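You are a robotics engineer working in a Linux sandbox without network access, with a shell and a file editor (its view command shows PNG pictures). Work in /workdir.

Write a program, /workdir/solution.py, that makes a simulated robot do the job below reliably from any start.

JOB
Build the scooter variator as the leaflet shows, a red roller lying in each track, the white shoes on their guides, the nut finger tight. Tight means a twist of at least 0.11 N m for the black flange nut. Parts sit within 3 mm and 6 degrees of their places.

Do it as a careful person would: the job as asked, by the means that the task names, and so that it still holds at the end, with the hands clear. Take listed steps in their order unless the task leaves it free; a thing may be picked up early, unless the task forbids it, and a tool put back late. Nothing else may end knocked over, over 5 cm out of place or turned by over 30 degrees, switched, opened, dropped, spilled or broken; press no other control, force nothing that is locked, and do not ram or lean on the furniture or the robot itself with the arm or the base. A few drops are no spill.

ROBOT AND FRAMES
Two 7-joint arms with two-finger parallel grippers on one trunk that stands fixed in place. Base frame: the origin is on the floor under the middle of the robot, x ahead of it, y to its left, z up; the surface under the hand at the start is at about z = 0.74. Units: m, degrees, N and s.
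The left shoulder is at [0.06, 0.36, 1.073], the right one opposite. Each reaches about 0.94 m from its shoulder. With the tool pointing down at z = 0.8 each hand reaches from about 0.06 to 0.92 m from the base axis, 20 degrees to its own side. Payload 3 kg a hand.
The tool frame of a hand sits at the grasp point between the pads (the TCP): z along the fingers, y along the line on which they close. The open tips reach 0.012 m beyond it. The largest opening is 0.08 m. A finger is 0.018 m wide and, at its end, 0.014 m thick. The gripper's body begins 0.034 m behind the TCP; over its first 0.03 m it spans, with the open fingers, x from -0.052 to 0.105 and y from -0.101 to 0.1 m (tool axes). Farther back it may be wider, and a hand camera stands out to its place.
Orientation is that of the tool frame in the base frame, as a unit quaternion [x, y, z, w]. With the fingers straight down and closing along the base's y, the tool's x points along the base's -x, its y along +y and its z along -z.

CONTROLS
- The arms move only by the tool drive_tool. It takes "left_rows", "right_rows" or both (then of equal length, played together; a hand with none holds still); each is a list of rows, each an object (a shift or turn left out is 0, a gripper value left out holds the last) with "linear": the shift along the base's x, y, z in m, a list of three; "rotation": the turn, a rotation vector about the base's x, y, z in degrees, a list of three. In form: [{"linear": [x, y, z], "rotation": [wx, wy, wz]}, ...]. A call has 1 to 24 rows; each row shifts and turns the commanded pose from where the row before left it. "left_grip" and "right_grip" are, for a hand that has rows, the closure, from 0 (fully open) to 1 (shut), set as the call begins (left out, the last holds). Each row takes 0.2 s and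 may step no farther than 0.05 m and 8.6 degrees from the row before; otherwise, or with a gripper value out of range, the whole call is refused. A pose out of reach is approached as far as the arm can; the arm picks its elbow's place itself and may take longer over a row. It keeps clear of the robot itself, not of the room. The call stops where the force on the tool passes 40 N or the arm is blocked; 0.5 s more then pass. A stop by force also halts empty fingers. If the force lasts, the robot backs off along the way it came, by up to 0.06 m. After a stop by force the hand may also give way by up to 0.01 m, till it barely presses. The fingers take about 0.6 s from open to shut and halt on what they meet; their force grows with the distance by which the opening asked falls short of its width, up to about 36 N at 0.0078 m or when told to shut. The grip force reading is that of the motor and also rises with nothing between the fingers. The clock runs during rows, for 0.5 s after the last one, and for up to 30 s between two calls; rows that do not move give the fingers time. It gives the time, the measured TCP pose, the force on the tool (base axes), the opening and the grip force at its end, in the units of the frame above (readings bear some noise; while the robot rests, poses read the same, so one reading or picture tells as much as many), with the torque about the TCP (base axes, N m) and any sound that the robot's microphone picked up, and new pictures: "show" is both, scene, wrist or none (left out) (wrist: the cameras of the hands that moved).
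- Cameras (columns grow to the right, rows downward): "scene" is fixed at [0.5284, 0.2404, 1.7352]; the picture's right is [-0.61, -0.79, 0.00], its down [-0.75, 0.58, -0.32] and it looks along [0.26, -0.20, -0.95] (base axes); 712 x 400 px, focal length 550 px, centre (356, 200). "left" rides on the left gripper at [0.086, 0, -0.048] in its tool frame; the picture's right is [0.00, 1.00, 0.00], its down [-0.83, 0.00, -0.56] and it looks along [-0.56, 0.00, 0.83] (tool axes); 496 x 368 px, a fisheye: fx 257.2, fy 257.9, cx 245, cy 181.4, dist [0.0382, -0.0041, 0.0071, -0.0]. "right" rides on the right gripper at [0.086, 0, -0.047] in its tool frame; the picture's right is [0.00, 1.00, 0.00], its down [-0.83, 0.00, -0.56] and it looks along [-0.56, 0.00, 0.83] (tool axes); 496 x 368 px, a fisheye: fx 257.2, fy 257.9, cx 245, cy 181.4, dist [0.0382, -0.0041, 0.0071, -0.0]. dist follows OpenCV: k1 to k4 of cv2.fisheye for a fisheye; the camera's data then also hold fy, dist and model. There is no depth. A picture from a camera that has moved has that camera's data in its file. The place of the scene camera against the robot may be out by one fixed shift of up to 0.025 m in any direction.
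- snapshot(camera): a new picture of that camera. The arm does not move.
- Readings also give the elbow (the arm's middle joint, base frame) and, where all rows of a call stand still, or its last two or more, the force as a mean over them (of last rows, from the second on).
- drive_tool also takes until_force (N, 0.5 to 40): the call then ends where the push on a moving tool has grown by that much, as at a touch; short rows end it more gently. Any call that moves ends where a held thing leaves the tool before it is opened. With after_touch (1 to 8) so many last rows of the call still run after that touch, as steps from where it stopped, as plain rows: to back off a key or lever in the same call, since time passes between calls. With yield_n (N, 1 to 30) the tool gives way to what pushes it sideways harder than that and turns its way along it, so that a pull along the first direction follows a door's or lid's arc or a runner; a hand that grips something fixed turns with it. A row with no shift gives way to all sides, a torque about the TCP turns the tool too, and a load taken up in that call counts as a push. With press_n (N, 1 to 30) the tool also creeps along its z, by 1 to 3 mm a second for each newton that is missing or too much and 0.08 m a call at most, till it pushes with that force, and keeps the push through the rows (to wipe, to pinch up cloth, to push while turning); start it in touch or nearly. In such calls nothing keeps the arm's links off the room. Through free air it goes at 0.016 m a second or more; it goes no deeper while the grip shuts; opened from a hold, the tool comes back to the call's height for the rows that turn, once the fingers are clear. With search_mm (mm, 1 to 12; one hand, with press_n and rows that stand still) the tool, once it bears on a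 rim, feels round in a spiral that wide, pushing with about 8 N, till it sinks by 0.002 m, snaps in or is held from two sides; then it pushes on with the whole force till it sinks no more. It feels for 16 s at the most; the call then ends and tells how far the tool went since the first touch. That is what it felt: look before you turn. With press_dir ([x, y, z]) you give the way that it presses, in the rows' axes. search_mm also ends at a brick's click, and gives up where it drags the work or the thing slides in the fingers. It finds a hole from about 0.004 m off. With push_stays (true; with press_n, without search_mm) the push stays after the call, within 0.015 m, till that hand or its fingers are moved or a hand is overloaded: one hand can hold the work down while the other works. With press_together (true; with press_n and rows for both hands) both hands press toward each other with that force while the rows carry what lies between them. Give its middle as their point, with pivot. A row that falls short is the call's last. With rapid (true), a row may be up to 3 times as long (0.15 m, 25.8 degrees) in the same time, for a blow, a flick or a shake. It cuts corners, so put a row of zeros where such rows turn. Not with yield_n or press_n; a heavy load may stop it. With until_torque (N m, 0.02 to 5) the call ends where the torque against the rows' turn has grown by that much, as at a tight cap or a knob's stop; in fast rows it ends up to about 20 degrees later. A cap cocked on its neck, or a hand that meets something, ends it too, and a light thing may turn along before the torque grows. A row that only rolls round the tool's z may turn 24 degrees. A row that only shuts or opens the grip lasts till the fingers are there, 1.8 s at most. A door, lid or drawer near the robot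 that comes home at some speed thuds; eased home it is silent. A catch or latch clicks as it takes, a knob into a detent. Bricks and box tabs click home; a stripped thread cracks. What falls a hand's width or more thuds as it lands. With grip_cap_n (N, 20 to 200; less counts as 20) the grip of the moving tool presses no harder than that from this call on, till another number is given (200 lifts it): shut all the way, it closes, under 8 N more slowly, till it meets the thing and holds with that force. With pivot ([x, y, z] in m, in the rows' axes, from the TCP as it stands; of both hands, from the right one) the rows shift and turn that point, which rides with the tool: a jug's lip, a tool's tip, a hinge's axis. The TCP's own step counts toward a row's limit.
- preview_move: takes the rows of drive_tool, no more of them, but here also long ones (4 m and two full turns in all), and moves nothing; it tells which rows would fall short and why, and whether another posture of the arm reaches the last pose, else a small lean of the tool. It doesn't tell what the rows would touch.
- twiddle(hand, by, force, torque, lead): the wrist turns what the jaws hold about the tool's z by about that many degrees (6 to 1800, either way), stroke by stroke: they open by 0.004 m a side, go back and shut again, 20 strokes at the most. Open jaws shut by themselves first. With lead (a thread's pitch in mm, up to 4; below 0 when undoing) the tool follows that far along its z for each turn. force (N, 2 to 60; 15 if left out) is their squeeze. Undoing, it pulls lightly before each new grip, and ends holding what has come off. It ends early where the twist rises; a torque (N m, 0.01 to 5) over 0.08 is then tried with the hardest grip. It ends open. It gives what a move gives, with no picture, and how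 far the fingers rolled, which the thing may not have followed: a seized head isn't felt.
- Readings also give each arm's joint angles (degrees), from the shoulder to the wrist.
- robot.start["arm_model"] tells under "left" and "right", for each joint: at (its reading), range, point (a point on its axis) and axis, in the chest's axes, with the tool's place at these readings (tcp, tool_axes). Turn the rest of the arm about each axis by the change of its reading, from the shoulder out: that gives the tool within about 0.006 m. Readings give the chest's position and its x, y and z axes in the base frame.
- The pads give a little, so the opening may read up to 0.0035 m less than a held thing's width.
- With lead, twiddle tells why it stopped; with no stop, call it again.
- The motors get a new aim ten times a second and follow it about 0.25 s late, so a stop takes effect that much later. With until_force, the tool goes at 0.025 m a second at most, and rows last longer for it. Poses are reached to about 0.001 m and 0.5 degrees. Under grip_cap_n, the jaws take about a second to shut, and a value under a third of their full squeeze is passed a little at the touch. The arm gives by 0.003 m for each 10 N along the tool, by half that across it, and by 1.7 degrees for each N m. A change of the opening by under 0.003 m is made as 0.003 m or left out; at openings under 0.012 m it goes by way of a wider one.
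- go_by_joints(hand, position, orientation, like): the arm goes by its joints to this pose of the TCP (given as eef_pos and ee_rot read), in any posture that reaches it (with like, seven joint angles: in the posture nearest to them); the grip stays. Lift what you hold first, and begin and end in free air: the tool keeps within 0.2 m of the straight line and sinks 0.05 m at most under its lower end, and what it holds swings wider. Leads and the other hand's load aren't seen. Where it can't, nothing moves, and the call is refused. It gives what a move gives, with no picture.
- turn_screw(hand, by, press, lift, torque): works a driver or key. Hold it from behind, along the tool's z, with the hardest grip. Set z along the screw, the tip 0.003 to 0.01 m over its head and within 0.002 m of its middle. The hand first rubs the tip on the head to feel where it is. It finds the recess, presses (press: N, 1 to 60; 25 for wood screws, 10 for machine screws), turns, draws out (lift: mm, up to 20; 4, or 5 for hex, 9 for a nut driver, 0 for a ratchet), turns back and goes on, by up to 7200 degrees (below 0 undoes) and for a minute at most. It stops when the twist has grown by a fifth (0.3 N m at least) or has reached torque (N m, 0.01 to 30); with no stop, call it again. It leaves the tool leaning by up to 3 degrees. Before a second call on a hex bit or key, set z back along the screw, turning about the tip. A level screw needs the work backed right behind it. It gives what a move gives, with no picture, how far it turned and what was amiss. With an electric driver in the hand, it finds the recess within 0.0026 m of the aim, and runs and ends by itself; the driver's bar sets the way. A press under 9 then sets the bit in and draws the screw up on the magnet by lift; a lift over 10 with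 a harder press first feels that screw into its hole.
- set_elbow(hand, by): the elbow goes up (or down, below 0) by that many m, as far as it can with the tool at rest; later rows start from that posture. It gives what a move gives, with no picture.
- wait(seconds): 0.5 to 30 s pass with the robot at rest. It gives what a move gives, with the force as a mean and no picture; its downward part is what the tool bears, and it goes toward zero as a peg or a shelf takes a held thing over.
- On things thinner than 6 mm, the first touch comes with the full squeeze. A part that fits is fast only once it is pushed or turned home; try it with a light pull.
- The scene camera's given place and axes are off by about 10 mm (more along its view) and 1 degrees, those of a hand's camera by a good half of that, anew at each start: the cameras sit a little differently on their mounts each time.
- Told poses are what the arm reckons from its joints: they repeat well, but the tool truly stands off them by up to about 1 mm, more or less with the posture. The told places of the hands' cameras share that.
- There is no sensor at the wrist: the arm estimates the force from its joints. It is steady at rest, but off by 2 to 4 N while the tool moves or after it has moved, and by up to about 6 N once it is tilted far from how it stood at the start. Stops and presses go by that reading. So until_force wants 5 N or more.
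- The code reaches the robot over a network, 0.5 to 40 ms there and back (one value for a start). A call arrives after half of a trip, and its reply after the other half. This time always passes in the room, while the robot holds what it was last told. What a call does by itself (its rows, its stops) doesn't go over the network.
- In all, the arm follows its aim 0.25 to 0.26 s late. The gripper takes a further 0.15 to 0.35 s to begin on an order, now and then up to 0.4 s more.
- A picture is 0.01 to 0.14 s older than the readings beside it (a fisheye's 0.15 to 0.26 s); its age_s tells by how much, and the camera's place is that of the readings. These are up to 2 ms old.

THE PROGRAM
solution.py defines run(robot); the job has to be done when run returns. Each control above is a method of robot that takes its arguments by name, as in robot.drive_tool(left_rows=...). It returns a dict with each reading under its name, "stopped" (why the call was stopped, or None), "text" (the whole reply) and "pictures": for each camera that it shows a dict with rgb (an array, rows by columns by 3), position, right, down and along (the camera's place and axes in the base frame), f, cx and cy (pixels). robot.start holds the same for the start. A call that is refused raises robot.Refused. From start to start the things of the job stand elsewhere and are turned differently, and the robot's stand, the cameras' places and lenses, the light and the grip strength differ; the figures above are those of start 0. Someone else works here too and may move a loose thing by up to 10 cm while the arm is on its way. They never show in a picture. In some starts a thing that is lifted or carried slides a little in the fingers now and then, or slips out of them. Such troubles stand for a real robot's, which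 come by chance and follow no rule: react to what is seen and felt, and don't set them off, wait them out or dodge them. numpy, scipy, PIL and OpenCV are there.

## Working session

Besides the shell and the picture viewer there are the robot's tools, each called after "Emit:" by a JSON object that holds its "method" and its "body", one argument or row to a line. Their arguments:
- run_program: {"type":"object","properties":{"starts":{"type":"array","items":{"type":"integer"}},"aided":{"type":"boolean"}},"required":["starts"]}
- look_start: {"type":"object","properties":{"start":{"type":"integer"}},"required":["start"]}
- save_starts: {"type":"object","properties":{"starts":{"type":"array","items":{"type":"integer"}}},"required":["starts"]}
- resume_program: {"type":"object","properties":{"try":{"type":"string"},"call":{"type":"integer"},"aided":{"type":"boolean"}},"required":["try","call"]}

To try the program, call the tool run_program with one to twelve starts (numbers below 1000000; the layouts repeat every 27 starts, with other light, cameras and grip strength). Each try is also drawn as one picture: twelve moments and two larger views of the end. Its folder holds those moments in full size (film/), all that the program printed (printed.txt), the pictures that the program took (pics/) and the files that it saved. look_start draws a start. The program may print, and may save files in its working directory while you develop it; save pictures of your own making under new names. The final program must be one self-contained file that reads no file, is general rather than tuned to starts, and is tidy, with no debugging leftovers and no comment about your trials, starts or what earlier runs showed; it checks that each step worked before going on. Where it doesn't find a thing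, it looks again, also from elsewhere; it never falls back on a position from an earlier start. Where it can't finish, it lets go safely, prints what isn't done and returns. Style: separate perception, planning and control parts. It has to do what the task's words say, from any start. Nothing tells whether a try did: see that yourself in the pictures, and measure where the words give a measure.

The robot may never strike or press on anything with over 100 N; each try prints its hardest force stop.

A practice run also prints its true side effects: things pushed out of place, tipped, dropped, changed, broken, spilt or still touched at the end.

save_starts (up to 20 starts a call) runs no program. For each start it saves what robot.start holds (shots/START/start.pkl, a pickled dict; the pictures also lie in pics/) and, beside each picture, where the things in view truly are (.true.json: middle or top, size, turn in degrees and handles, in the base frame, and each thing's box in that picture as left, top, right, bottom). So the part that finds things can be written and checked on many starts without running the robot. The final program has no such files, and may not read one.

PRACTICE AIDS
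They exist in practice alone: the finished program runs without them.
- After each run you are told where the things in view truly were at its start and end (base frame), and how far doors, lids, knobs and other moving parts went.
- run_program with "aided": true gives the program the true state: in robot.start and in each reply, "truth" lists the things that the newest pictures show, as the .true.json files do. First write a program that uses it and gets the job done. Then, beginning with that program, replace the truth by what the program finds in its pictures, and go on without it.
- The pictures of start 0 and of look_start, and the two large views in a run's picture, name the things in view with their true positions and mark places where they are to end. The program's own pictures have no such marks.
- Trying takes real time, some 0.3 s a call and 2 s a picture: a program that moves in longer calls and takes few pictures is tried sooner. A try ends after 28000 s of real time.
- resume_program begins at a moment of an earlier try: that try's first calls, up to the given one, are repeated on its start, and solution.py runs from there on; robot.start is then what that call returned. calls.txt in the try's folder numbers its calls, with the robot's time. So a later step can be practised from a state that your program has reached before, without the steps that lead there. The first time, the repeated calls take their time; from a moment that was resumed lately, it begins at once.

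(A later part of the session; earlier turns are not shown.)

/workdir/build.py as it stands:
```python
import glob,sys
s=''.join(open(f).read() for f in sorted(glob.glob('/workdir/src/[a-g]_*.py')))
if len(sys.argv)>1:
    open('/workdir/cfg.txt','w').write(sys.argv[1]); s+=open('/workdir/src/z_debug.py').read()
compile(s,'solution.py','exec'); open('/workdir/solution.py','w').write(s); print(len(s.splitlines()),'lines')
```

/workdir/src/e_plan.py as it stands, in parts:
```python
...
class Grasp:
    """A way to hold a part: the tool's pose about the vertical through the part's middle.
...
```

```bash
cd /workdir; cat src/e_plan.py
```

```text
# ======================================================================================
# Planning: reach, clearance, grasps and ways
# ======================================================================================

DOWN = np.diag([-1.0, 1.0, -1.0])
NEVER = np.inf


def tool(position, yaw, tilt=0, toward=0):
    """A tool pose: fingers down, turned by yaw, then tilted so that they point toward a heading."""
    return pose(position, turn(-tilt * heading(toward + 90)) @ spin(yaw) @ DOWN)


def backed(frame, distance):
    """The tool pose drawn back along its fingers."""
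    return frame @ pose((0, 0, -distance))


def lowest_tip(frame):
    return frame[2, 3] + FINGER_TIP * frame[2, 2] - 9 * abs(frame[2, 0])


@functools.lru_cache(maxsize=None)
def hand_points(opening):
    """Points all over the side of the hand that can meet something, in the tool frame."""
    def grid(xs, ys, zs):
        return np.array(list(itertools.product(xs, ys, zs)), float)
    points = [grid(np.linspace(-52, 105, 20), np.linspace(-101, 101, 25), [-34]),
              grid([-52, 105], np.linspace(-101, 101, 13), [-64, -94]),
              grid(np.linspace(-52, 105, 10), [-101, 101], [-64, -94])]
    for x, inner, outer, z in ((9, 0, 14.5, FINGER_TIP), (9, 0, 14.5, -4), (10, 14, 24, -6), (12, 24, 31, -16)):
        for side in (-1, 1):
            points.append(grid(np.linspace(-x, x, 5), side * (opening / 2 + np.linspace(inner, outer, 4)), [z]))
    return np.vstack(points)


class Reach:
    """What one arm can reach, and the way its tool takes between two poses."""

    WRIST, OFFSET, EASY, LIMIT = 207.0, 88.0, 696.0, 711.0

    def __init__(self, side, chest):
        self.side = side
        sign = 1 if side == "left" else -1
        self.shoulder = chest + (60, 360 * sign, 0)
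        self.mid_roll = -45 * sign

    def stretch(self, frame):
        arm = frame[:3, 3] - self.WRIST * frame[:3, 2] - self.shoulder
        along = arm @ frame[:3, 2]
        return np.hypot(along, np.linalg.norm(arm - along * frame[:3, 2]) - self.OFFSET)

    def split(self, frame):
        """The tool's lean as a turn vector, its yaw as the wrist would wind to it, and how far
        that is from the middle of the wrist's range."""
        lean = turn_onto(-UP, frame[:3, 2])
        middle = bearing(frame[:3, 3] - self.shoulder) + self.mid_roll
        roll = wrap(bearing(-(lean.T @ frame[:3, 0])) - middle)
        return turn_vector(lean), middle + roll, abs(roll)

    def cost(self, frame):
        stretch = self.stretch(frame)
        if stretch > self.LIMIT:
            return NEVER
        roll = self.split(frame)[2]
        return NEVER if roll > 154 else (max(0, stretch - self.EASY) / 6) ** 2 + (max(0, roll - 130) / 20) ** 2

    def way(self, start, end, stride=35, swing=8):
        """Poses from start (left out) to end, a row apart."""
        (lean_a, yaw_a, _), (lean_b, yaw_b, _) = self.split(start), self.split(end)
        shift = end[:3, 3] - start[:3, 3]
        count = int(max(np.linalg.norm(shift) / stride, (abs(yaw_b - yaw_a) + np.linalg.norm(lean_b - lean_a)) / swing)) + 1
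        return [pose(start[:3, 3] + shift * t, turn(lean_a + (lean_b - lean_a) * t) @ spin(yaw_a + (yaw_b - yaw_a) * t) @ DOWN)
                for t in np.arange(1, count + 1) / count]


class Room:
    """The free space over the bench, leaving out the part that is being handled."""

    def __init__(self, bench, without=None):
        self.bench = bench
        self.tight = bench.level + bench.heights(without)
        self.loose = cv2.dilate(self.tight, np.ones((5, 5)))

    def headroom(self, frame, points, loose=False):
        points = apply(frame, points)
        return np.min(points[:, 2] - (self.loose if loose else self.tight)[self.bench.cell(points)])

    def cost(self, frame, points):
        if self.headroom(frame, points) < 1.5:
            return NEVER
        return 0.2 * np.clip(6 - self.headroom(frame, points, True), 0, 10)

    def route(self, reach, start, end, points):
        """Poses to pass from start to end: up, across and down, as far as that is needed."""
        def raised(frame, z):
            return shifted(frame, max(0, z - frame[2, 3]) * UP)
        lower = min(start[2, 3], end[2, 3])
        for z in np.arange(lower, lower + 260, 12):
            across = [raised(start, z)] + reach.way(raised(start, z), raised(end, z), 12, 5)
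            if all(self.headroom(frame, points, True) > 14 for frame in across):
                break
        return [raised(start, z), raised(end, z), end]


class Grasp:
    """A way to hold a part: the tool's pose about the vertical through the part's middle.

    tips is the height of the finger tips over the part's middle, offset the distance by which the
    part sits toward the camera, tilt the turn that lifts the camera and cant the one that lifts a finger."""

    def __init__(self, part, yaw, width, tips, tilt=0, cant=0, offset=0):
        self.kind, self.yaw, self.width, self.tips = part.kind, yaw, width, tips
        self.tilt, self.cant, self.offset = tilt, cant, offset
        self.opening = width + (12 if part.kind is not PLATE else 10)
        self.rest_yaw = self._yaw_of(part)
        self.aim_at(part)

    @staticmethod
    def _yaw_of(part):
        return bearing((part.pose[:3, :3] @ part.kind.rests[part.rest][0][:3, :3].T)[:, 0])

    def aim_at(self, part):
        """Sets the tool's pose for the part as it now lies, and the part's pose in the shut hand."""
        symmetry = part.kind.rests[part.rest][1]
        turned = wrap(self._yaw_of(part) - self.rest_yaw, symmetry) if symmetry else 0
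        square = pose(rotation=spin(self.yaw + turned) @ DOWN @ turn((0, self.tilt, 0)))
        square[:3, 3] = part.middle - apply(square, (self.offset, 0, 5))
        square[2, 3] += part.middle[2] + self.tips - lowest_tip(square)
        self.held = invert(square) @ part.pose
        pivot = pose(part.middle, square[:3, :3])
        self.pose = pivot @ pose(rotation=turn((self.cant, 0, 0))) @ invert(pivot) @ square


def grasps(part, fitting):
    """The ways to hold a part. For fitting, only those that leave its lower portion free to go in."""
    kind, yaw = part.kind, Grasp._yaw_of(part)
    tilts = (0, 6, -6, 12, -12, 18, -18) if fitting else (0, 8, -8, 16, -16, 24, 30, 36, 42)
    if kind is ROLLER:
        for flip, offset, cant in itertools.product((0, 180), (-5, 5) if fitting else (0,), (0, 4, -4, 8, -8, 12, -12)):
            yield Grasp(part, yaw + flip, 14, 2.5 if fitting else -3, 0, cant, offset)
        return
    if kind is SHOE:
        sides = [(yaw + flip, 18, 0.5) for flip in (0, 180)] + [(yaw + flip, 16, -3) for flip in (90, 270) if not fitting]
    elif kind is NUT:
        sides = [(yaw + flip, 17, -2.5) for flip in range(0, 360, 60)]
    else:
        sides = [(any_yaw, 24, 9 if kind is SLEEVE else 2.5) for any_yaw in range(0, 360, 15)]
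    for (side, width, tips), tilt in itertools.product(sides, tilts):
        if not (fitting and kind is NUT and tilt):
            yield Grasp(part, side, width, tips, tilt)


class Seat:
    """A part's place in the variator, in the pulley's frame.

    entry is the height over the seat at which the part is clear of the rest, floor the lowest
    level to which the finger tips may go there."""

    def __init__(self, kind, yaw=0):
        self.kind, self.yaw = kind, yaw
        position, rotation, self.entry, self.floor = {
            SLEEVE: ((0, 0, 12), (0, 0, 0), SHAFT_TOP - 12, 47.0),
            ROLLER: ((28.0, 0, 38.2), (90, 0, 0), 20.0, 49.6),
            PLATE: ((0, 0, 54), (0, 0, 0), SHAFT_TOP - 54, 0.0),
            SHOE: ((40.1, 0, 50.3), (0, 0, 0), GUIDE_TOP - 50.3, 0.0),
            NUT: ((0, 0, 69), (0, 0, 0), SHAFT_TOP - 69, 0.0)}[kind]
        self.pose = pose(rotation=spin(yaw)) @ pose(position, turn(rotation))

    def equals(self):
        """The turns of the part, in its own frame, that leave it just as well seated."""
        if self.kind is ROLLER:
            return [turn((flip, 0, 0)) @ spin(yaw) for flip in (0, 180) for yaw in range(0, 360, 3)]
        return [spin(yaw) for yaw in range(0, 360, self.kind.period or 15)]

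    def tool_pose(self, fixture, equal, held):
        """Where the tool lets the part go."""
        frame = fixture @ self.pose @ pose(rotation=equal) @ invert(held)
        return shifted(frame, max(0, fixture[2, 3] + self.floor - lowest_tip(frame)) * UP)

    def cost(self, fixture, frame):
        """How ill a tool pose suits this seat."""
        local = invert(fixture @ pose(rotation=spin(self.yaw))) @ frame
        tilt = angle_between(local[:3, 2], -UP)
        if self.kind is ROLLER:
            return tilt / 5 + 0.5 * (local[0, 0] < 0) if tilt < 13 and apply(local, (0, 0, 9))[0] < 25 else NEVER
        if self.kind is SHOE:
            return 3.0 * (local[0, 0] < 0)
        return 0.5 * (1 + frame[0, 0])


class Planner:
    """Chooses grasps, and places to set a part down within the fitting hand's reach."""

    def __init__(self, bench, fitter, helper):
        self.bench, self.fitter, self.helper = bench, fitter, helper

    @staticmethod
    def picks(reach, room, part, fitting):
        """(cost, grasp) for all grasps that this arm can make, best first."""
        found = []
        for grasp in grasps(part, fitting):
            cost = reach.cost(grasp.pose) + abs(grasp.tilt) / 12 + abs(grasp.cant) / 4
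            if cost < NEVER:
                points = hand_points(grasp.opening)
                cost += max(room.cost(backed(grasp.pose, back), points) for back in (0, 12, 24))
            if cost < NEVER:
                found.append((cost, grasp))
        return sorted(found, key=lambda item: item[0])

    def seating(self, room, seat, held):
        """(cost, equal): the best of the seat's equal turns for a part held this way."""
        fixture, best = self.bench.fixture, (NEVER, None)
        body = hand_points(0)[:-160]
        for equal in seat.equals():
            frame = seat.tool_pose(fixture, equal, held)
            cost = seat.cost(fixture, frame)
            if cost < best[0]:
                cost += self.fitter.cost(frame)
            if cost < best[0]:
                cost += room.cost(frame, body)
            if cost < best[0]:
                best = cost, equal
        return best

    def fitting(self, part, seat, room=None):
        """(cost, grasp) with which the fitting hand can take the part straight to its seat."""
        room, best = room or Room(self.bench, part), (NEVER, None)
        if part.rest == 0:
            for cost, grasp in self.picks(self.fitter, room, part, True)[:16]:
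                if cost < best[0]:
                    cost += self.seating(room, seat, grasp.held)[0]
                if cost < best[0]:
                    best = cost, grasp
        return best

    def spots(self, room, part):
        """(cost, place) for free places on the bench within the fitting hand's reach, best first."""
        bench = self.bench
        bare = (bench.wood | bench.under(part)) & (room.tight < bench.level + 1)
        margin = cv2.distanceTransform(bare.astype(np.uint8), cv2.DIST_L2, 5) * bench.STEP - part.kind.radius
        found = [(gap(place, part.middle) / 150 + max(0, 45 - free) / 20, place)
                 for place, free in zip(bench.cells[::4, ::4].reshape(-1, 3), margin[::4, ::4].ravel())
                 if free > 12 and self.fitter.stretch(tool(place + 15 * UP, 0)) < Reach.EASY]
        return sorted(found, key=lambda item: item[0])

    def ferrying(self, part, seat):
        """(reach, grasp, pose): which arm moves the part, how, and to where, so that it can be fitted from there."""
        room = Room(self.bench, part)
        picks = {}
        for reach in (self.helper, self.fitter):
            for cost, grasp in self.picks(reach, room, part, False):
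                picks.setdefault((reach.side, grasp.tilt, grasp.width), (cost, reach, grasp))
        picks = sorted(picks.values(), key=lambda item: item[0])[:8]
        best = NEVER, None
        for (way_cost, place), yaw in itertools.product(self.spots(room, part), (0, 40, -40, 90, -90, 180)):
            goal = pose(place, spin(yaw + Grasp._yaw_of(part))) @ part.kind.rests[0][0]
            move, options = goal @ invert(part.pose), []
            for cost, reach, grasp in picks:
                cost += way_cost + abs(yaw) / 90
                if cost + 1 < best[0]:
                    cost += reach.cost(move @ grasp.pose)
                if cost + 1 < best[0]:
                    options.append((cost + room.cost(move @ grasp.pose, hand_points(grasp.opening)), reach, grasp))
            cost, reach, grasp = min(options, key=lambda item: item[0], default=(NEVER, None, None))
            if cost + 1 < best[0]:
                cost += self.fitting(Part(part.kind, goal), seat, room)[0]
                if cost < best[0]:
                    best = cost, (reach, grasp, goal)
        return best[1]
```

```bash
cd /workdir; cat src/f_control.py src/g_task.py src/z_debug.py
```

```text
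# ======================================================================================
# Control: one hand
# ======================================================================================


class Setback(Exception):
    """A step didn't work this time."""


class Hand:
    """Moves one arm, works its fingers and takes its camera's pictures."""

    SPAN = 80.0
    STILL = {"linear": [0, 0, 0]}

    def __init__(self, robot, side):
        self.robot, self.side, self.reply = robot, side, robot.start
        self.reach = Reach(side, 1000 * np.array(robot.start["chest position"]))
        self.told_mount = invert(self.pose) @ Picture(robot.start["pictures"][side]).told
        self.mount = self.wood = None
        self.kind = self.held = self.held_width = None

    def _read(self, name):
        return np.array(self.reply[f"{self.side}_{name}"], float)

    @property
    def pose(self):
        return pose(1000 * self._read("eef_pos"), Rotation.from_quat(self._read("ee_rot")).as_matrix())

    @property
    def opening(self):
        return 1000 * float(self._read("gripper_width"))

    @property
    def force(self):
        return self._read("force")

    @property
    def points(self):
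        """Points on the hand and on what it holds, in the tool frame."""
        own = hand_points(round(self.opening))
        return own if self.kind is None else np.vstack([own, apply(self.held, self.kind.shape.points)])

    def drive(self, rows, opening=None, **options):
        """One call of the drive; returns why it stopped short, if it did."""
        if opening is not None:
            options[f"{self.side}_grip"] = float(np.clip(1 - opening / self.SPAN, 0, 1))
        self.reply = self.robot.drive_tool(**{f"{self.side}_rows": rows}, **options)
        if self.kind is not None and self.opening < self.held_width - 3:
            name, self.kind = self.kind.name, None
            raise Setback(f"the {name} slipped out of the fingers")
        return self.reply["stopped"]

    def rows(self, frames, stride=35):
        rows, here = [], self.pose
        for frame in frames:
            if np.linalg.norm(frame - here) > 1e-6:
                for there in self.reach.way(here, frame, stride):
                    rows.append({"linear": ((there[:3, 3] - here[:3, 3]) / 1000).tolist(),
                                 "rotation": turn_vector(there[:3, :3] @ here[:3, :3].T).tolist()})
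                    here = there
        return rows + [self.STILL]

    def move(self, *frames, opening=None):
        """Goes through free air by way of these poses."""
        rows = self.rows(frames)
        for first in range(0, len(rows), 24):
            if self.drive(rows[first:first + 24], opening):
                raise Setback(f"the {self.side} hand was stopped on its way")
        if np.linalg.norm(self.pose[:3, 3] - frames[-1][:3, 3]) > 8:
            raise Setback(f"the {self.side} hand fell short of its aim")

    def hold_at(self, frame, within=0.6):
        """Goes to a pose nearby and trims what the arm is off by."""
        for _ in range(2):
            if np.linalg.norm(self.pose[:3, 3] - frame[:3, 3]) < within and np.linalg.norm(
                    turn_vector(self.pose[:3, :3] @ frame[:3, :3].T)) < 0.6:
                break
            self.move(frame)

    def feel(self, frame, force=8, stride=5):
        """Goes slowly to a pose; returns whether it got there without a touch."""
        stride = max(stride, np.linalg.norm(frame[:3, 3] - self.pose[:3, 3]) / 20)
        return not self.drive(self.rows([frame], stride), until_force=force)

    def search(self, direction, width, force=10):
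        """Presses the held part on, feeling round for the way in."""
        self.drive([self.STILL] * 2, press_n=force, search_mm=width, press_dir=direction.tolist())

    def set_opening(self, opening):
        self.kind = None
        self.drive([self.STILL] * 3, opening)

    def grip(self, grasp):
        """Shuts the fingers on a part; the opening tells whether they have it."""
        self.drive([self.STILL] * 4, 0)
        if not grasp.width - 4 < self.opening < grasp.width + 1.5:
            raise Setback(f"the fingers missed the {grasp.kind.name}")
        self.kind, self.held, self.held_width = grasp.kind, grasp.held, self.opening

    def look(self):
        self.drive([self.STILL], show="wrist")
        data = self.reply["pictures"][self.side]
        return Shot(data, Picture(data).told @ invert(self.told_mount), self.opening, self.mount, self.wood)

    def twiddle(self, by, **options):
        self.kind = None
        self.reply = self.robot.twiddle(hand=self.side, by=by, **options)
        return self.reply["text"]

# ======================================================================================
# The job
# ======================================================================================

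BENCH_LEVEL = 740.0


class Job:
    """Builds the variator step by step, checking each step before the next."""

    def __init__(self, robot):
        self.robot = robot
        self.fitter, self.helper = Hand(robot, "left"), Hand(robot, "right")
        self.bench = self.planner = self.fixture_shape = None
        self.seated = []

    # ---- getting about ----

    def park(self, hand):
        shoulder = hand.reach.shoulder
        goal = tool(shoulder + (440, np.sign(shoulder[1]) * 60, -70), 0)
        if np.linalg.norm(hand.pose - goal) > 5:
            high = shifted(hand.pose, max(0, BENCH_LEVEL + 170 - hand.pose[2, 3]) * UP)
            hand.move(high, goal)

    def travel(self, hand, goal, opening=None, without=None):
        self.park(self.helper if hand is self.fitter else self.fitter)
        route = Room(self.bench, without).route(hand.reach, hand.pose, goal, hand.points)
        hand.move(*route, opening=opening)

    def look(self, hand):
        shot = hand.look()
        shot.blockers.append((self.fixture_shape, self.bench.fixture))
        shot.blockers += [(seat.kind.shape, self.bench.fixture @ seat.pose) for seat in self.seated]
        if hand.kind is not None:
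            shot.blockers.append((hand.kind.shape, shot.hand @ hand.held))
        return shot

    # ---- learning the scene ----

    def rough_fixture(self):
        for name in ("left", "right", "scene"):
            picture = Picture(self.robot.start["pictures"][name])
            found = find_base(picture, picture.told, np.array([650, 0, BENCH_LEVEL]), 450)
            if found is not None:
                return found
        raise Setback("the fixture is not to be seen")

    def calibrate(self, hand, fixture, views):
        self.park(self.helper if hand is self.fitter else self.fitter)
        shots = []
        for offset, yaw, tilt, toward, opening in views:
            hand.move(tool(fixture[:3, 3] + offset, yaw, tilt, toward), opening=opening)
            shots.append(hand.look())
        hand.mount, base, pulley, score = calibrate(shots, fixture)
        if score < 0.5:
            raise Setback("the pulley can't be made out")
        hand.wood = wood_chroma(shots, base)
        return base, pulley

    def learn_scene(self):
        rough = self.rough_fixture()
        rough, _ = self.calibrate(self.helper, rough, [
            ((-35, -20, 140), 10, 13, 30, 80), ((-35, -20, 140), 100, 15, 30, 20),
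            ((-25, -10, 130), 160, 17, 30, 48), ((-15, -5, 120), 210, 30, 30, 80)])
        base, pulley = self.calibrate(self.fitter, rough, [
            ((-10, 2, 120), 80, 0, 0, 80), ((-10, 2, 120), -10, 0, 0, 48), ((-10, 2, 120), -100, 0, 0, 80),
            ((-10, 2, 120), -190, 0, 0, 20), ((-20, 8, 120), -200, 30, -20, 80)])
        self.fixture_shape = fixture_shape(bearing((invert(pulley) @ base)[:3, 0]))
        self.bench = Bench(pose(pulley[:3, 3], spin(bearing(pulley[:3, 0]))))
        self.planner = Planner(self.bench, self.fitter.reach, self.helper.reach)
        self.survey()

    def survey(self):
        centre = self.bench.fixture[:3, 3]
        for hand, offset, tilt, toward in ((self.fitter, (-45, 260, 170), 30, 0), (self.fitter, (-165, 140, 170), 20, 0),
                                           (self.helper, (-65, -140, 150), 30, 20), (self.helper, (-35, -310, 150), 30, 0),
                                           (self.helper, (-125, -260, 210), 25, 0)):
            self.park(self.helper if hand is self.fitter else self.fitter)
            high = shifted(hand.pose, max(0, centre[2] + 150 - hand.pose[2, 3]) * UP)
            hand.move(high, tool(centre + offset, 180 + toward, tilt, toward), opening=80)
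            self.bench.observe(self.look(hand))

    # ---- handling ----

    def pick(self, hand, part, grasp):
        """Takes a part up from the bench, after a close look at it."""
        self.travel(hand, backed(grasp.pose, 105), grasp.opening)
        far = self.look(hand)
        hand.move(backed(grasp.pose, 42))
        shot = self.look(hand)
        seen = identify([far, shot], shot.pixels(anchor(part)), [part.kind], self.bench.level)
        self.bench.parts.remove(part)
        if seen is not None:
            self.bench.parts.append(seen)
        self.bench.observe(shot)
        if seen is None or seen.rest != part.rest or gap(seen.middle, part.middle) > 12:
            raise Setback(f"the {part.kind.name} is not as it was")
        grasp.aim_at(seen)
        hand.move(backed(grasp.pose, 24))
        if not hand.feel(grasp.pose):
            raise Setback(f"the fingers met something at the {part.kind.name}")
        hand.hold_at(grasp.pose, 1.0)
        grasp.held[[0, 2], 3] = (invert(hand.pose) @ grasp.pose @ grasp.held)[[0, 2], 3]
        hand.grip(grasp)
        self.bench.parts.remove(seen)
        hand.move(shifted(hand.pose, 25 * UP))

    def check_grip(self, hand):
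        """Measures how the held part sits in the fingers now."""
        shot = self.look(hand)
        held, score = in_hand(shot, hand.kind, hand.held)
        if score > 0.3:
            hand.held = held
        return shot

    def put_down(self, hand, goal):
        kind = hand.kind
        self.travel(hand, shifted(goal @ invert(hand.held), 22 * UP))
        self.check_grip(hand)
        frame = goal @ invert(hand.held)
        hand.move(shifted(frame, 8 * UP))
        hand.feel(shifted(frame, -3 * UP), 6, 2.5)
        self.bench.parts.append(Part(kind, hand.pose @ hand.held))
        hand.set_opening(hand.opening + 12)
        hand.move(backed(hand.pose, 30))

    def fetch(self, seat):
        """Gets a part for this seat into the fitting hand."""
        for _ in range(3):
            options = [(*self.planner.fitting(part, seat), part) for part in self.bench.of_kind(seat.kind)]
            if not options:
                raise Setback(f"no {seat.kind.name} is to be seen")
            _, grasp, part = min(options, key=lambda item: item[0])
            if grasp is not None:
                return self.pick(self.fitter, part, grasp)
            plan = self.planner.ferrying(part, seat)
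            if plan is None:
                raise Setback(f"the {seat.kind.name} is out of reach")
            reach, grasp, goal = plan
            hand = self.fitter if reach is self.fitter.reach else self.helper
            self.pick(hand, part, grasp)
            self.put_down(hand, goal)
        raise Setback(f"the {seat.kind.name} didn't come within reach")

    def sight(self, seat, equal):
        """Looks at the held part and the fixture together: the tool pose that seats the part."""
        hand = self.fitter
        shot = self.check_grip(hand)
        fixture = self.fixture_in(shot)
        return seat.tool_pose(fixture, equal, hand.held) @ invert(shot.hand) @ hand.pose, fixture

    def fixture_in(self, shot):
        """The fixture's pose as this shot shows it, which takes in the arm's own error there."""
        fixture = self.bench.fixture
        return refine([shot], self.fixture_shape, fixture, fixture @ pose((0, 0, 50)), [1, 1, 0.7, 0.15, 0.15, 0.3])

    def insert(self, seat):
        hand = self.fitter
        _, equal = self.planner.seating(Room(self.bench), seat, hand.held)
        frame = seat.tool_pose(self.bench.fixture, equal, hand.held)
        lift = frame[2, 3] - (self.bench.fixture @ seat.pose @ pose(rotation=equal) @ invert(hand.held))[2, 3]
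        entry = seat.entry - lift
        self.travel(hand, shifted(frame, (entry + 25) * UP))
        hand.feel(shifted(frame, (entry + 8) * UP))
        frame, fixture = self.sight(seat, equal)
        hand.hold_at(shifted(frame, (entry + 4) * UP))
        if seat.kind is NUT:
            return self.screw_on(frame, entry)
        if seat.kind is PLATE:
            hand.feel(shifted(frame, 15 * UP))
            frame, fixture = self.sight(seat, equal)
            hand.hold_at(shifted(frame, 13.5 * UP))
        sink = 2.5 if lift < 0.1 else 0
        for _ in range(3):
            hand.feel(shifted(frame, -sink * UP), 7)
            if hand.pose[2, 3] < frame[2, 3] + 1.5:
                break
            hand.search(-UP, 2)
            if hand.pose[2, 3] < frame[2, 3] + 1.5:
                break
            frame[:2, 3] = hand.pose[:2, 3]
        self.check_grip(hand)
        hand.set_opening(hand.held_width + 6)
        hand.move(shifted(hand.pose, 45 * UP))
        hand.set_opening(50)
        self.look(hand)
        self.seated.append(seat)

    def screw_on(self, frame, entry):
        hand = self.fitter
        hand.feel(shifted(frame, (entry - 6) * UP), 6, 2)
        self.check_grip(hand)
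        for _ in range(4):
            hand.twiddle(1800, force=20, torque=0.25, lead=1.25)
            self.look(hand)
        hand.move(shifted(hand.pose, 45 * UP))
        self.look(hand)

    def fit(self, seat):
        for _ in range(5):
            try:
                self.fetch(seat)
                return self.insert(seat)
            except Setback as setback:
                print(setback)
                if "as it was" not in str(setback):
                    raise
        raise Setback("gave up")

    def seats(self):
        return ([Seat(SLEEVE)] + [Seat(ROLLER, yaw) for yaw in TRACKS] + [Seat(PLATE)]
                + [Seat(SHOE, yaw) for yaw in GUIDES] + [Seat(NUT)])

    def run(self):
        if self.bench is None:
            self.learn_scene()
        for seat in self.seats()[len(self.seated):]:
            self.fit(seat)
        self.park(self.fitter)


def run(robot):
    Job(robot).run()


# ---------------- practice wrapper (not part of the final program) ----------------
import pickle as _pk, os as _os, time as _time, traceback as _tb, sys as _sys
np.set_printoptions(precision=2, suppress=True, linewidth=200)
_LOG = open('log.txt', 'w'); _N = [0, 0]
def _log(*a): print(*a, file=_LOG, flush=True)
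def _f(v): return ' '.join('%.1f' % a for a in np.ravel(v))
def _rel(a, b):
    return _f(a[:3, 3] - b[:3, 3]) + ' / ' + _f(turn_vector(a[:3, :3] @ b[:3, :3].T))
class _Robot:
    def __init__(s, robot): s._r = robot; s.start = robot.start; s.Refused = robot.Refused
    def __getattr__(s, name):
        def call(**k):
            r = getattr(s._r, name)(**k); _N[0] += 1
            side = k.get('hand') or ('left' if 'left_rows' in k else 'right')
            opts = {a: b for a, b in k.items() if not a.endswith('rows') and a not in ('hand', 'press_dir')}
            if side + '_eef_pos' in r:
                _log('  #%d' % _N[0], side[0], name if name != 'drive_tool' else len(k[side + '_rows']), *['%s=%s' % (a[-9:], round(b, 2) if isinstance(b, float) else b) for a, b in opts.items()],
                     '|', _f(np.array(r[side + '_eef_pos']) * 1e3), 'F', _f(r[side + '_force']), 'w%.1f' % (r[side + '_gripper_width'] * 1e3), (r['stopped'] or '')[:90],
                     *[l for l in r['text'].split('\n') if l.split(':')[0] not in r and 'joints allow' not in l and l[:90] != (r['stopped'] or '')[:90] and not l.startswith('picture')][:3])
            s.last = r
            return r
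        return call
def _wrap(owner, name, before=None, after=None):
    old = getattr(owner, name) if not isinstance(owner, dict) else owner[name]
    def new(*a, **k):
        if before: before(*a, **k)
        r = old(*a, **k)
        if after: after(r, *a, **k)
        return r
    if isinstance(owner, dict): owner[name] = new
    else: setattr(owner, name, new)
_KN = {k.name: k for k in KINDS}
def _parts(job): return [(p.kind.name, p.pose, p.rest, p.score) for p in job.bench.parts]
def _save_shot(shot, hand):
    _N[1] = _N[0]; job = _JOB[0]
    _pk.dump(dict(pic=hand.reply['pictures'][hand.side], hand=shot.hand, opening=shot.opening, mount=hand.mount, wood=hand.wood, truth=hand.reply.get('truth'),
                  kind=hand.kind and hand.kind.name, held=hand.held, fixture=job.bench and job.bench.fixture, parts=job.bench and _parts(job),
                  seated=[(s.kind.name, s.yaw) for s in job.seated]), open('s%03d.pkl' % _N[0], 'wb'))
def _checkpoint(job, seat):
    _log('=== fit', seat.kind.name, seat.yaw, 'call', _N[0], 'clock', job.robot.last.get('clock') if hasattr(job.robot, '__dict__') and 'last' in job.robot.__dict__ else '')
    _pk.dump(dict(hands=[(h.told_mount, h.mount, h.wood) for h in (job.fitter, job.helper)], fixture=job.bench.fixture, shape=vars(job.fixture_shape), seen=job.bench.seen, wood=job.bench.wood,
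                  parts=_parts(job), seated=len(job.seated), n=_N[0], more=getattr(job, 'memory', None)), open('cp%03d.pkl' % _N[0], 'wb'))
_wrap(Hand, 'look', after=_save_shot)
_wrap(Job, 'fit', before=_checkpoint)
_wrap(Job, 'survey', after=lambda r, job, *a, **k: _log('survey:', *['%s%s(%s)%.2f' % (p.kind.name[:3], p.rest or '', _f(p.middle), p.score) for p in job.bench.parts]))
_wrap(Job, 'pick', before=lambda job, hand, part, g: _log('pick', hand.side, part.kind.name, _f(part.middle), 'yaw %.0f tilt %d cant %d off %d stretch %.0f' % (g.yaw, g.tilt, g.cant, g.offset, hand.reach.stretch(g.pose))))
_wrap(Job, 'fixture_in', after=lambda r, job, shot: _log(' fixture', _rel(r @ pose((0, 0, 50)), job.bench.fixture @ pose((0, 0, 50))), '%.2f' % (shot.match(job.fixture_shape, r)[0] or 0)))
_wrap(Job, 'sight', after=lambda r, job, *a: _log(' aim', _f(r[0][:3, 3]), 'from here', _rel(r[0], job.fitter.pose)))
_wrap(globals(), 'in_hand', after=lambda r, shot, kind, e: _log(' in hand', _rel(r[0] @ pose(kind.middle), e @ pose(kind.middle)), '%.2f' % r[1]))
_wrap(globals(), 'identify', after=lambda p, shots, *a: len(shots) > 1 and _log(' seen', p and (p.rest, _f(p.middle), round(p.score, 2))))
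_JOB = [None]
def run(robot):
    robot = _Robot(robot); cfg = eval(open('/workdir/cfg.txt').read())
    cp = None
    if robot.start.get('clock', 0) > 0.5:
        cp = _pk.load(open('/workdir/' + cfg['cp'], 'rb')); _N[0] = cp['n']
        robot.start = dict(robot.start); robot.start['pictures'] = {s: robot._r.snapshot(camera=s)['pictures'][s] for s in ('left', 'right')}; _N[0] += 2
    job = _JOB[0] = Job(robot)
    if cp:
        for h, v in zip((job.fitter, job.helper), cp['hands']): h.told_mount, h.mount, h.wood = v
        job.bench = Bench(cp['fixture']); job.bench.seen, job.bench.wood = cp['seen'], cp['wood']
        job.bench.parts = [Part(_KN[n], *r) for n, *r in cp['parts']]
        job.fixture_shape = Shape(); vars(job.fixture_shape).update(cp['shape'])
        job.planner = Planner(job.bench, job.fitter.reach, job.helper.reach); job.seated = job.seats()[:cp['seated']]
    if 'upto' in cfg:
        seats = job.seats()[:cfg['upto']]; job.seats = lambda: seats
    if 'hook' in cfg: exec(open('/workdir/' + cfg['hook']).read(), globals()); hook(job)
    t0 = _time.time()
    try: job.run()
    except Exception: _log(_tb.format_exc()); print(_tb.format_exc()[-600:])
    _log('end; real time %.0f' % (_time.time() - t0))
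```

```bash
cd /workdir; cat lg.py show.py dev.py; ls runs; ls runs/011_start0 | head -80; tail -40 runs/011_start0/log.txt
```

```text
import sys,glob,re
f=glob.glob(f'/workdir/runs/{sys.argv[1]}*/log.txt')[0] if '_' not in sys.argv[1] else f'/workdir/runs/{sys.argv[1]}/log.txt'
a,b=(int(sys.argv[2]),int(sys.argv[3])) if len(sys.argv)>3 else (None,None)
n=0
for l in open(f):
    m=re.match(r'  #(\d+)',l)
    if m: n=int(m.group(1))
    if a is None:
        if not m or 'stopped' in l or 'twiddle' in l: print((l.rstrip() if m else '%d '%n+l.rstrip())[:200])
    elif a<=n<=b: print(l.rstrip()[:330])
import sys
from dev import *
run=sys.argv[1]; scale=float(sys.argv[2]); cols=int(sys.argv[3]); ims=[]
for n in sys.argv[4:]:
    im=shot(run,int(n)).rgb[::-1,::-1,::-1]
    if scale>1: im=im[20:260,110:390]
    im=cv2.resize(np.ascontiguousarray(im),None,fx=scale,fy=scale,interpolation=cv2.INTER_CUBIC if scale>1 else cv2.INTER_AREA)
    cv2.putText(im,n,(5,im.shape[0]-8),0,0.6,(0,255,255),2); ims.append(im)
sheet(ims,cols)
import glob,pickle,json,time
exec(''.join(open(f).read() for f in sorted(glob.glob('/workdir/src/[a-g]_*.py'))))
np.set_printoptions(precision=2,suppress=True,linewidth=170)
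def load(f,mount=None):
    d=pickle.load(open(f,'rb')); s=Shot(d['pic'],pose(d['p']*1000,d['R']),d['w']*1000,mount); s.truth=d.get('truth'); s.name=f; return s
def overlay(shot,items,size=400,pad=10,g=0.7):
    tr=[shot.trace(sh,invert(shot.camera)@fr)[1] for sh,fr in items]; uv=np.vstack(tr)
    if not len(uv): return np.zeros((size,size,3),np.uint8)
    c=(uv.min(0)+uv.max(0))/2; half=(uv.max(0)-uv.min(0)).max()/2+pad; k=size/2/half
    M=np.array([[-k,0,size/2+k*c[0]],[0,-k,size/2+k*c[1]]])
    im=cv2.warpAffine(np.ascontiguousarray(shot.rgb[:,:,::-1]),M,(size,size),flags=cv2.INTER_CUBIC); im=(255*(im/255.)**g).astype(np.uint8)
    for t,col in zip(tr,itertools.cycle([(0,255,0),(255,0,255),(0,255,255),(255,255,0)])):
        for p in t: cv2.circle(im,tuple(int(round(a)) for a in M@[*p,1]),1,col,-1)
    return im
def sheet(ims,cols,f='/workdir/tmp/a.png'):
    ims=list(ims)
    while len(ims)%cols: ims.append(ims[0]*0)
    cv2.imwrite(f,np.vstack([np.hstack(ims[i:i+cols]) for i in range(0,len(ims),cols)]))
KN={k.name:k for k in KINDS}; FIX=fixture_shape(0)
def shot(run,n):
    f=glob.glob(f'/workdir/runs/{run:03d}_*/s{n:03d}.pkl')[0] if isinstance(run,int) else f'/workdir/runs/{run}/s{n:03d}.pkl'
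    d=pickle.load(open(f,'rb')); s=Shot(d['pic'],d['hand'],d['opening'],d['mount'],d['wood']); s.d=d; s.fixture=d['fixture']; s.kind=KN.get(d['kind']); s.held=d['held']
    s.seated=[Seat(KN[a],y) for a,y in d['seated']]
    if s.fixture is not None: s.blockers+=[(FIX,s.fixture)]+[(t.kind.shape,s.fixture@t.pose) for t in s.seated]
    if s.kind: s.blockers.append((s.kind.shape,s.hand@s.held))
    return s
def rel(a,b): return ' '.join('%.2f'%v for v in a[:3,3]-b[:3,3])+' / '+' '.join('%.2f'%v for v in turn_vector(a[:3,:3]@b[:3,:3].T))
002_start1
003_start0
004_start0
005_start0
006_start1
006_start10
006_start12
006_start2
006_start4
006_start6
007_start0
008_start0
009_start0
010_start0
011_start0
calls.txt
cp034.pkl
cp055.pkl
cp073.pkl
cp092.pkl
cp111.pkl
cp130.pkl
cp149.pkl
film
film.png
log.txt
pics
printed.txt
s003.pkl
s005.pkl
s007.pkl
s009.pkl
s013.pkl
s015.pkl
s017.pkl
s019.pkl
s021.pkl
s023.pkl
s025.pkl
s030.pkl
s032.pkl
s034.pkl
s038.pkl
s040.pkl
s047.pkl
s051.pkl
s055.pkl
s057.pkl
s059.pkl
s066.pkl
s069.pkl
s073.pkl
s075.pkl
s077.pkl
s085.pkl
s088.pkl
s092.pkl
s094.pkl
s096.pkl
s103.pkl
s107.pkl
s111.pkl
s113.pkl
s115.pkl
s122.pkl
s126.pkl
s130.pkl
s132.pkl
s134.pkl
s142.pkl
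s145.pkl
s149.pkl
s151.pkl
s153.pkl
solution.py
 in hand 0.0 0.0 0.0 / -0.0 0.0 0.0 0.00
  #146 l 3 left_grip=0.76 | 784.9 38.0 802.6 F -0.4 -0.8 -0.5 w19.0 
  #147 l 3 | 784.6 38.2 847.6 F -0.4 -0.5 -1.9 w19.0 
  #148 l 3 left_grip=0.38 | 784.7 38.3 847.5 F -0.5 -0.4 -2.3 w50.0 
  #149 l 1 show=wrist | 784.7 38.3 847.5 F -0.4 -0.2 -2.2 w50.0 
=== fit roller 330 call 149 clock 258.7
pick left roller 854.5 279.1 757.1 yaw 274 tilt 0 cant -8 off 5 stretch 691
  #150 l 9 left_grip=0.68 | 838.0 272.7 876.6 F -1.1 -0.2 -0.5 w26.0 
  #151 l 1 show=wrist | 838.0 272.6 876.5 F -1.1 -0.4 -0.7 w26.0 
  #152 l 3 | 847.4 274.0 812.2 F 0.5 0.8 -0.3 w26.0 
  #153 l 1 show=wrist | 847.4 274.0 812.4 F 0.6 0.8 -0.5 w26.0 
 seen (0, '854.1 279.5 757.0', np.float64(0.74))
  #154 l 2 | 848.4 274.6 795.7 F -0.8 0.0 -0.3 w26.0 
  #155 l 6 til_force=8 | 851.5 274.1 771.0 F -0.1 0.4 -1.4 w26.0 
  #156 l 4 left_grip=1.0 | 852.8 273.7 777.8 F -1.2 0.6 0.4 w0.0 stopped in row 3 (left hand): the held thing left the tool; the commanded pose is now the 
Traceback (most recent call last):
  File "solution.py", line 1551, in run
    try: job.run()
         ~~~~~~~^^
  File "solution.py", line 1475, in run
    self.fit(seat)
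    ~~~~~~~~^^^^^^
  File "solution.py", line 1509, in new
    r = old(*a, **k)
  File "solution.py", line 1459, in fit
    self.fetch(seat)
    ~~~~~~~~~~^^^^^^
  File "solution.py", line 1392, in fetch
    return self.pick(self.fitter, part, grasp)
           ~~~~~~~~~^^^^^^^^^^^^^^^^^^^^^^^^^^
  File "solution.py", line 1509, in new
    r = old(*a, **k)
  File "solution.py", line 1361, in pick
    hand.grip(grasp)
    ~~~~~~~~~^^^^^^^
  File "solution.py", line 1244, in grip
    raise Setback(f"the fingers missed the {grasp.kind.name}")
<run_path>.Setback: the fingers missed the roller

end; real time 153
```

View /workdir/start0/pics/000_scene.png

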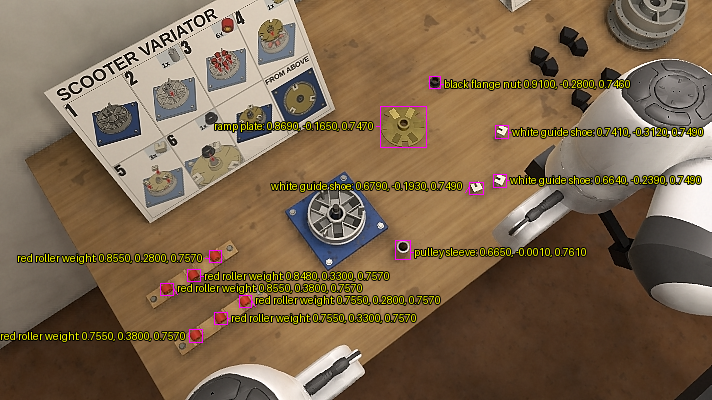

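```bash
cd /workdir; python lg.py 011 130 156; tail -3 runs/011_start0/calls.txt | cut -c1-600; python show.py 011_start0 2 3 151 153 134 142 145 149
```

```text
  #130 l 1 show=wrist | 764.4 48.0 847.1 F -0.6 -1.0 -0.5 w49.8
=== fit roller 270 call 130 clock 228.5
pick left roller 853.5 378.9 757.0 yaw 88 tilt 0 cant 4 off -5 stretch 698
  #131 l 11 left_grip=0.68 | 845.1 374.6 876.3 F 0.0 0.1 -1.3 w25.9
  #132 l 1 show=wrist | 845.1 374.4 876.3 F -0.1 0.0 -1.2 w25.9
  #133 l 3 | 849.9 373.4 812.7 F -0.6 -0.4 -1.1 w25.9
  #134 l 1 show=wrist | 849.9 373.5 813.0 F -0.5 -0.4 -1.0 w25.9
 seen (0, '854.5 378.7 757.1', np.float64(0.8))
  #135 l 2 | 851.6 373.6 795.6 F -0.7 -1.1 -1.4 w25.9
  #136 l 6 til_force=8 | 853.5 373.5 771.9 F 0.3 0.4 -1.7 w25.9
  #137 l 4 left_grip=1.0 | 853.5 373.5 771.9 F 0.3 0.2 -1.6 w13.0
  #138 l 2 | 853.8 374.1 797.3 F -0.2 -0.9 -0.4 w13.0
  #139 l 24 | 792.4 80.5 868.9 F -0.8 0.1 -1.6 w13.0
  #140 l 5 | 783.4 37.7 837.1 F -0.1 0.1 -1.0 w13.0
  #141 l 5 til_force=8 | 784.6 38.3 820.2 F -0.4 0.0 -1.3 w13.0
  #142 l 1 show=wrist | 784.7 38.3 820.3 F -0.4 0.1 -1.1 w13.0
 in hand -0.2 -0.0 -0.0 / -0.0 -0.0 0.0 0.00
 fixture 0.2 -0.4 0.4 / 0.0 0.1 0.0 0.80
 aim 784.6 38.3 802.9 from here -0.1 -0.0 -17.4 / 0.1 0.1 0.2
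  #143 l 2 | 784.9 38.4 817.2 F 0.1 0.6 -1.1 w13.0
  #144 l 4 til_force=7 | 784.8 37.7 803.8 F -2.3 -0.9 1.1 w13.0
  #145 l 1 show=wrist | 784.8 37.9 803.7 F -2.5 -1.1 1.2 w13.0
 in hand 0.0 0.0 0.0 / -0.0 0.0 0.0 0.00
  #146 l 3 left_grip=0.76 | 784.9 38.0 802.6 F -0.4 -0.8 -0.5 w19.0
  #147 l 3 | 784.6 38.2 847.6 F -0.4 -0.5 -1.9 w19.0
  #148 l 3 left_grip=0.38 | 784.7 38.3 847.5 F -0.5 -0.4 -2.3 w50.0
  #149 l 1 show=wrist | 784.7 38.3 847.5 F -0.4 -0.2 -2.2 w50.0
=== fit roller 330 call 149 clock 258.7
pick left roller 854.5 279.1 757.1 yaw 274 tilt 0 cant -8 off 5 stretch 691
  #150 l 9 left_grip=0.68 | 838.0 272.7 876.6 F -1.1 -0.2 -0.5 w26.0
  #151 l 1 show=wrist | 838.0 272.6 876.5 F -1.1 -0.4 -0.7 w26.0
  #152 l 3 | 847.4 274.0 812.2 F 0.5 0.8 -0.3 w26.0
  #153 l 1 show=wrist | 847.4 274.0 812.4 F 0.6 0.8 -0.5 w26.0
 seen (0, '854.1 279.5 757.0', np.float64(0.74))
  #154 l 2 | 848.4 274.6 795.7 F -0.8 0.0 -0.3 w26.0
  #155 l 6 til_force=8 | 851.5 274.1 771.0 F -0.1 0.4 -1.4 w26.0
  #156 l 4 left_grip=1.0 | 852.8 273.7 777.8 F -1.2 0.6 0.4 w0.0 stopped in row 3 (left hand): the held thing left the tool; the commanded pose is now the
Traceback (most recent call last):
  File "solution.py", line 1551, in run
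    try: job.run()
         ~~~~~~~^^
  File "solution.py", line 1475, in run
    self.fit(seat)
    ~~~~~~~~^^^^^^
  File "solution.py", line 1509, in new
    r = old(*a, **k)
  File "solution.py", line 1459, in fit
    self.fetch(seat)
    ~~~~~~~~~~^^^^^^
  File "solution.py", line 1392, in fetch
    return self.pick(self.fitter, part, grasp)
           ~~~~~~~~~^^^^^^^^^^^^^^^^^^^^^^^^^^
  File "solution.py", line 1509, in new
    r = old(*a, **k)
  File "solution.py", line 1361, in pick
    hand.grip(grasp)
    ~~~~~~~~~^^^^^^^
  File "solution.py", line 1244, in grip
    raise Setback(f"the fingers missed the {grasp.kind.name}")
<run_path>.Setback: the fingers missed the roller

end; real time 153
154 267.9 s drive_tool
155 269.6 s drive_tool
156 271.0 s drive_tool
```

View /workdir/tmp/a.png

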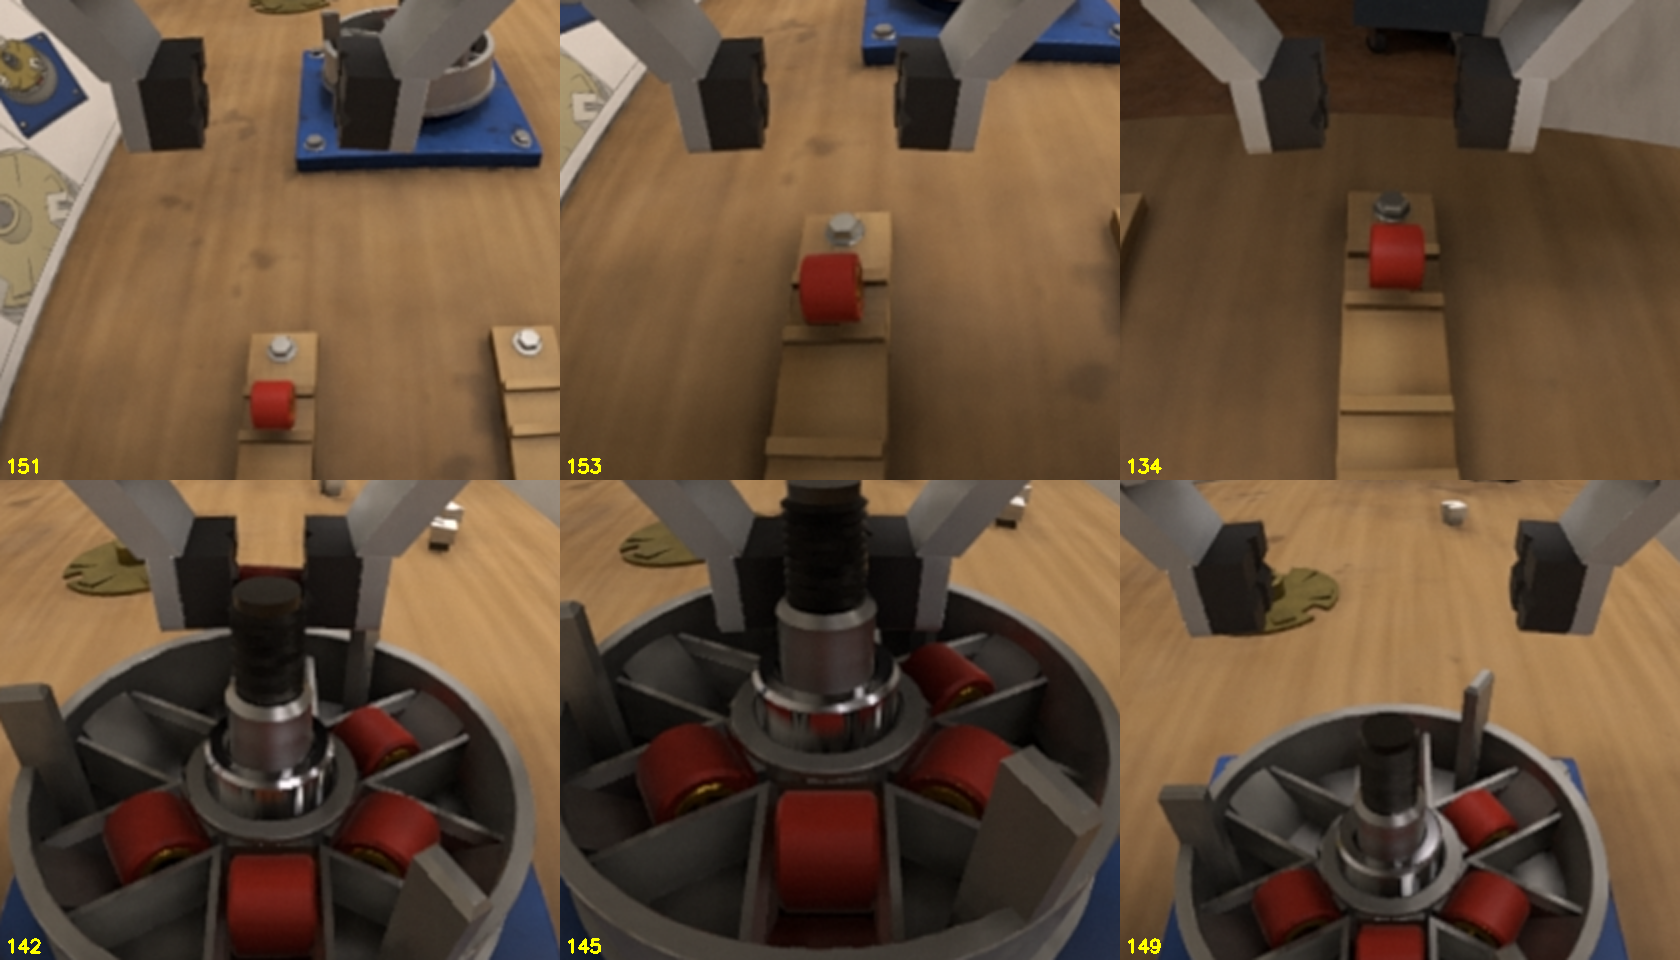

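```bash
cd /workdir; python - <<'E'
import re
p='src/e_plan.py'; s=open(p).read()
s=s.replace('''itertools.product((0, 180), (-5, 5) if fitting else (0,), (0, 4, -4, 8, -8, 12, -12)):
            yield Grasp(part, yaw + flip, 14, 2.5 if fitting else -3, 0, cant, offset)''','''itertools.product((0, 180), (-4.5, 4.5) if fitting else (0,), (0, 3, -3, 6, -6, 9, -9)):
            yield Grasp(part, yaw + flip, 14, -2.5, 0, cant, offset)''')
s=s.replace("ROLLER: ((28.0, 0, 38.2), (90, 0, 0), 20.0, 49.6)","ROLLER: ((27.5, 0, 38.2), (90, 0, 0), 20.0, 46.3)")
open(p,'w').write(s)
E
python build.py "{'cp':'runs/011_start0/cp149.pkl'}"
```

```text
1553 lines
```

Emit:
{"method": "resume_program", "body": {
  "try": "011_start0",
  "call": 149,
  "aided": true
}}

```text
start 0: the program ran to its end; ended at 503 s after 153 calls; force stops 0; side effects: none; picture: runs/012_start0/film.png
truly, at the start (base frame, m): pulley sleeve middle [0.665, -0.001, 0.761], turned -65.0 degrees; ramp plate middle [0.869, -0.165, 0.747], turned -63.0 degrees; red roller weight middle [0.755, 0.38, 0.757], turned -90.0 degrees; red roller weight middle [0.755, 0.33, 0.757], turned -90.0 degrees; red roller weight middle [0.755, 0.28, 0.757], turned -90.0 degrees; red roller weight middle [0.855, 0.38, 0.757], turned -90.0 degrees; red roller weight middle [0.848, 0.33, 0.757], turned -90.0 degrees; red roller weight middle [0.855, 0.28, 0.757], turned -90.0 degrees; white guide shoe middle [0.679, -0.193, 0.749], turned -14.0 degrees; white guide shoe middle [0.664, -0.239, 0.749], turned 26.0 degrees; white guide shoe middle [0.741, -0.312, 0.749], turned 25.0 degrees; black flange nut middle [0.91, -0.28, 0.746], turned -77.0 degrees
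truly, at the end (base frame, m): ramp plate middle [0.785, 0.06, 0.801], turned -90.0 degrees; red roller weight middle [0.784, 0.034, 0.778], turned 90.0 degrees; white guide shoe middle [0.825, 0.06, 0.799], turned 0.0 degrees; white guide shoe middle [0.765, 0.026, 0.799], turned -120.0 degrees; white guide shoe middle [0.765, 0.094, 0.799], turned 120.0 degrees; black flange nut middle [0.91, -0.28, 0.746], turned -77.0 degrees; black damper rubber middle [0.685, -0.492, 0.754], turned -90.0 degrees; leaflet middle [1.078, 0.134, 0.873], turned -91.0 degrees; black damper rubber middle [0.685, -0.577, 0.754], turned -90.0 degrees; black damper rubber middle [0.81, -0.492, 0.754], turned -90.0 degrees; black damper rubber middle [0.81, -0.577, 0.754], turned -90.0 degrees
the nut is out of reach
Traceback (most recent call last):
  File "solution.py", line 1551, in run
    try: job.run()
         ~~~~~~~^^
  File "solution.py", line 1475, in run
    self.fit(seat)
    ~~~~~~~~^^^^^^
  File "solution.py", line 1509, in new
    r = old(*a, **k)
  File "solution.py", line 1459, in fit
    self.fetch(seat)
    ~~~~~~~~~~^^^^^^
  File "solution.py", line 1395, in fetch
    raise Setback(f"the {seat.kind.name} is out of reach")
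<run_path>.Setback: the nut is out of reach
```

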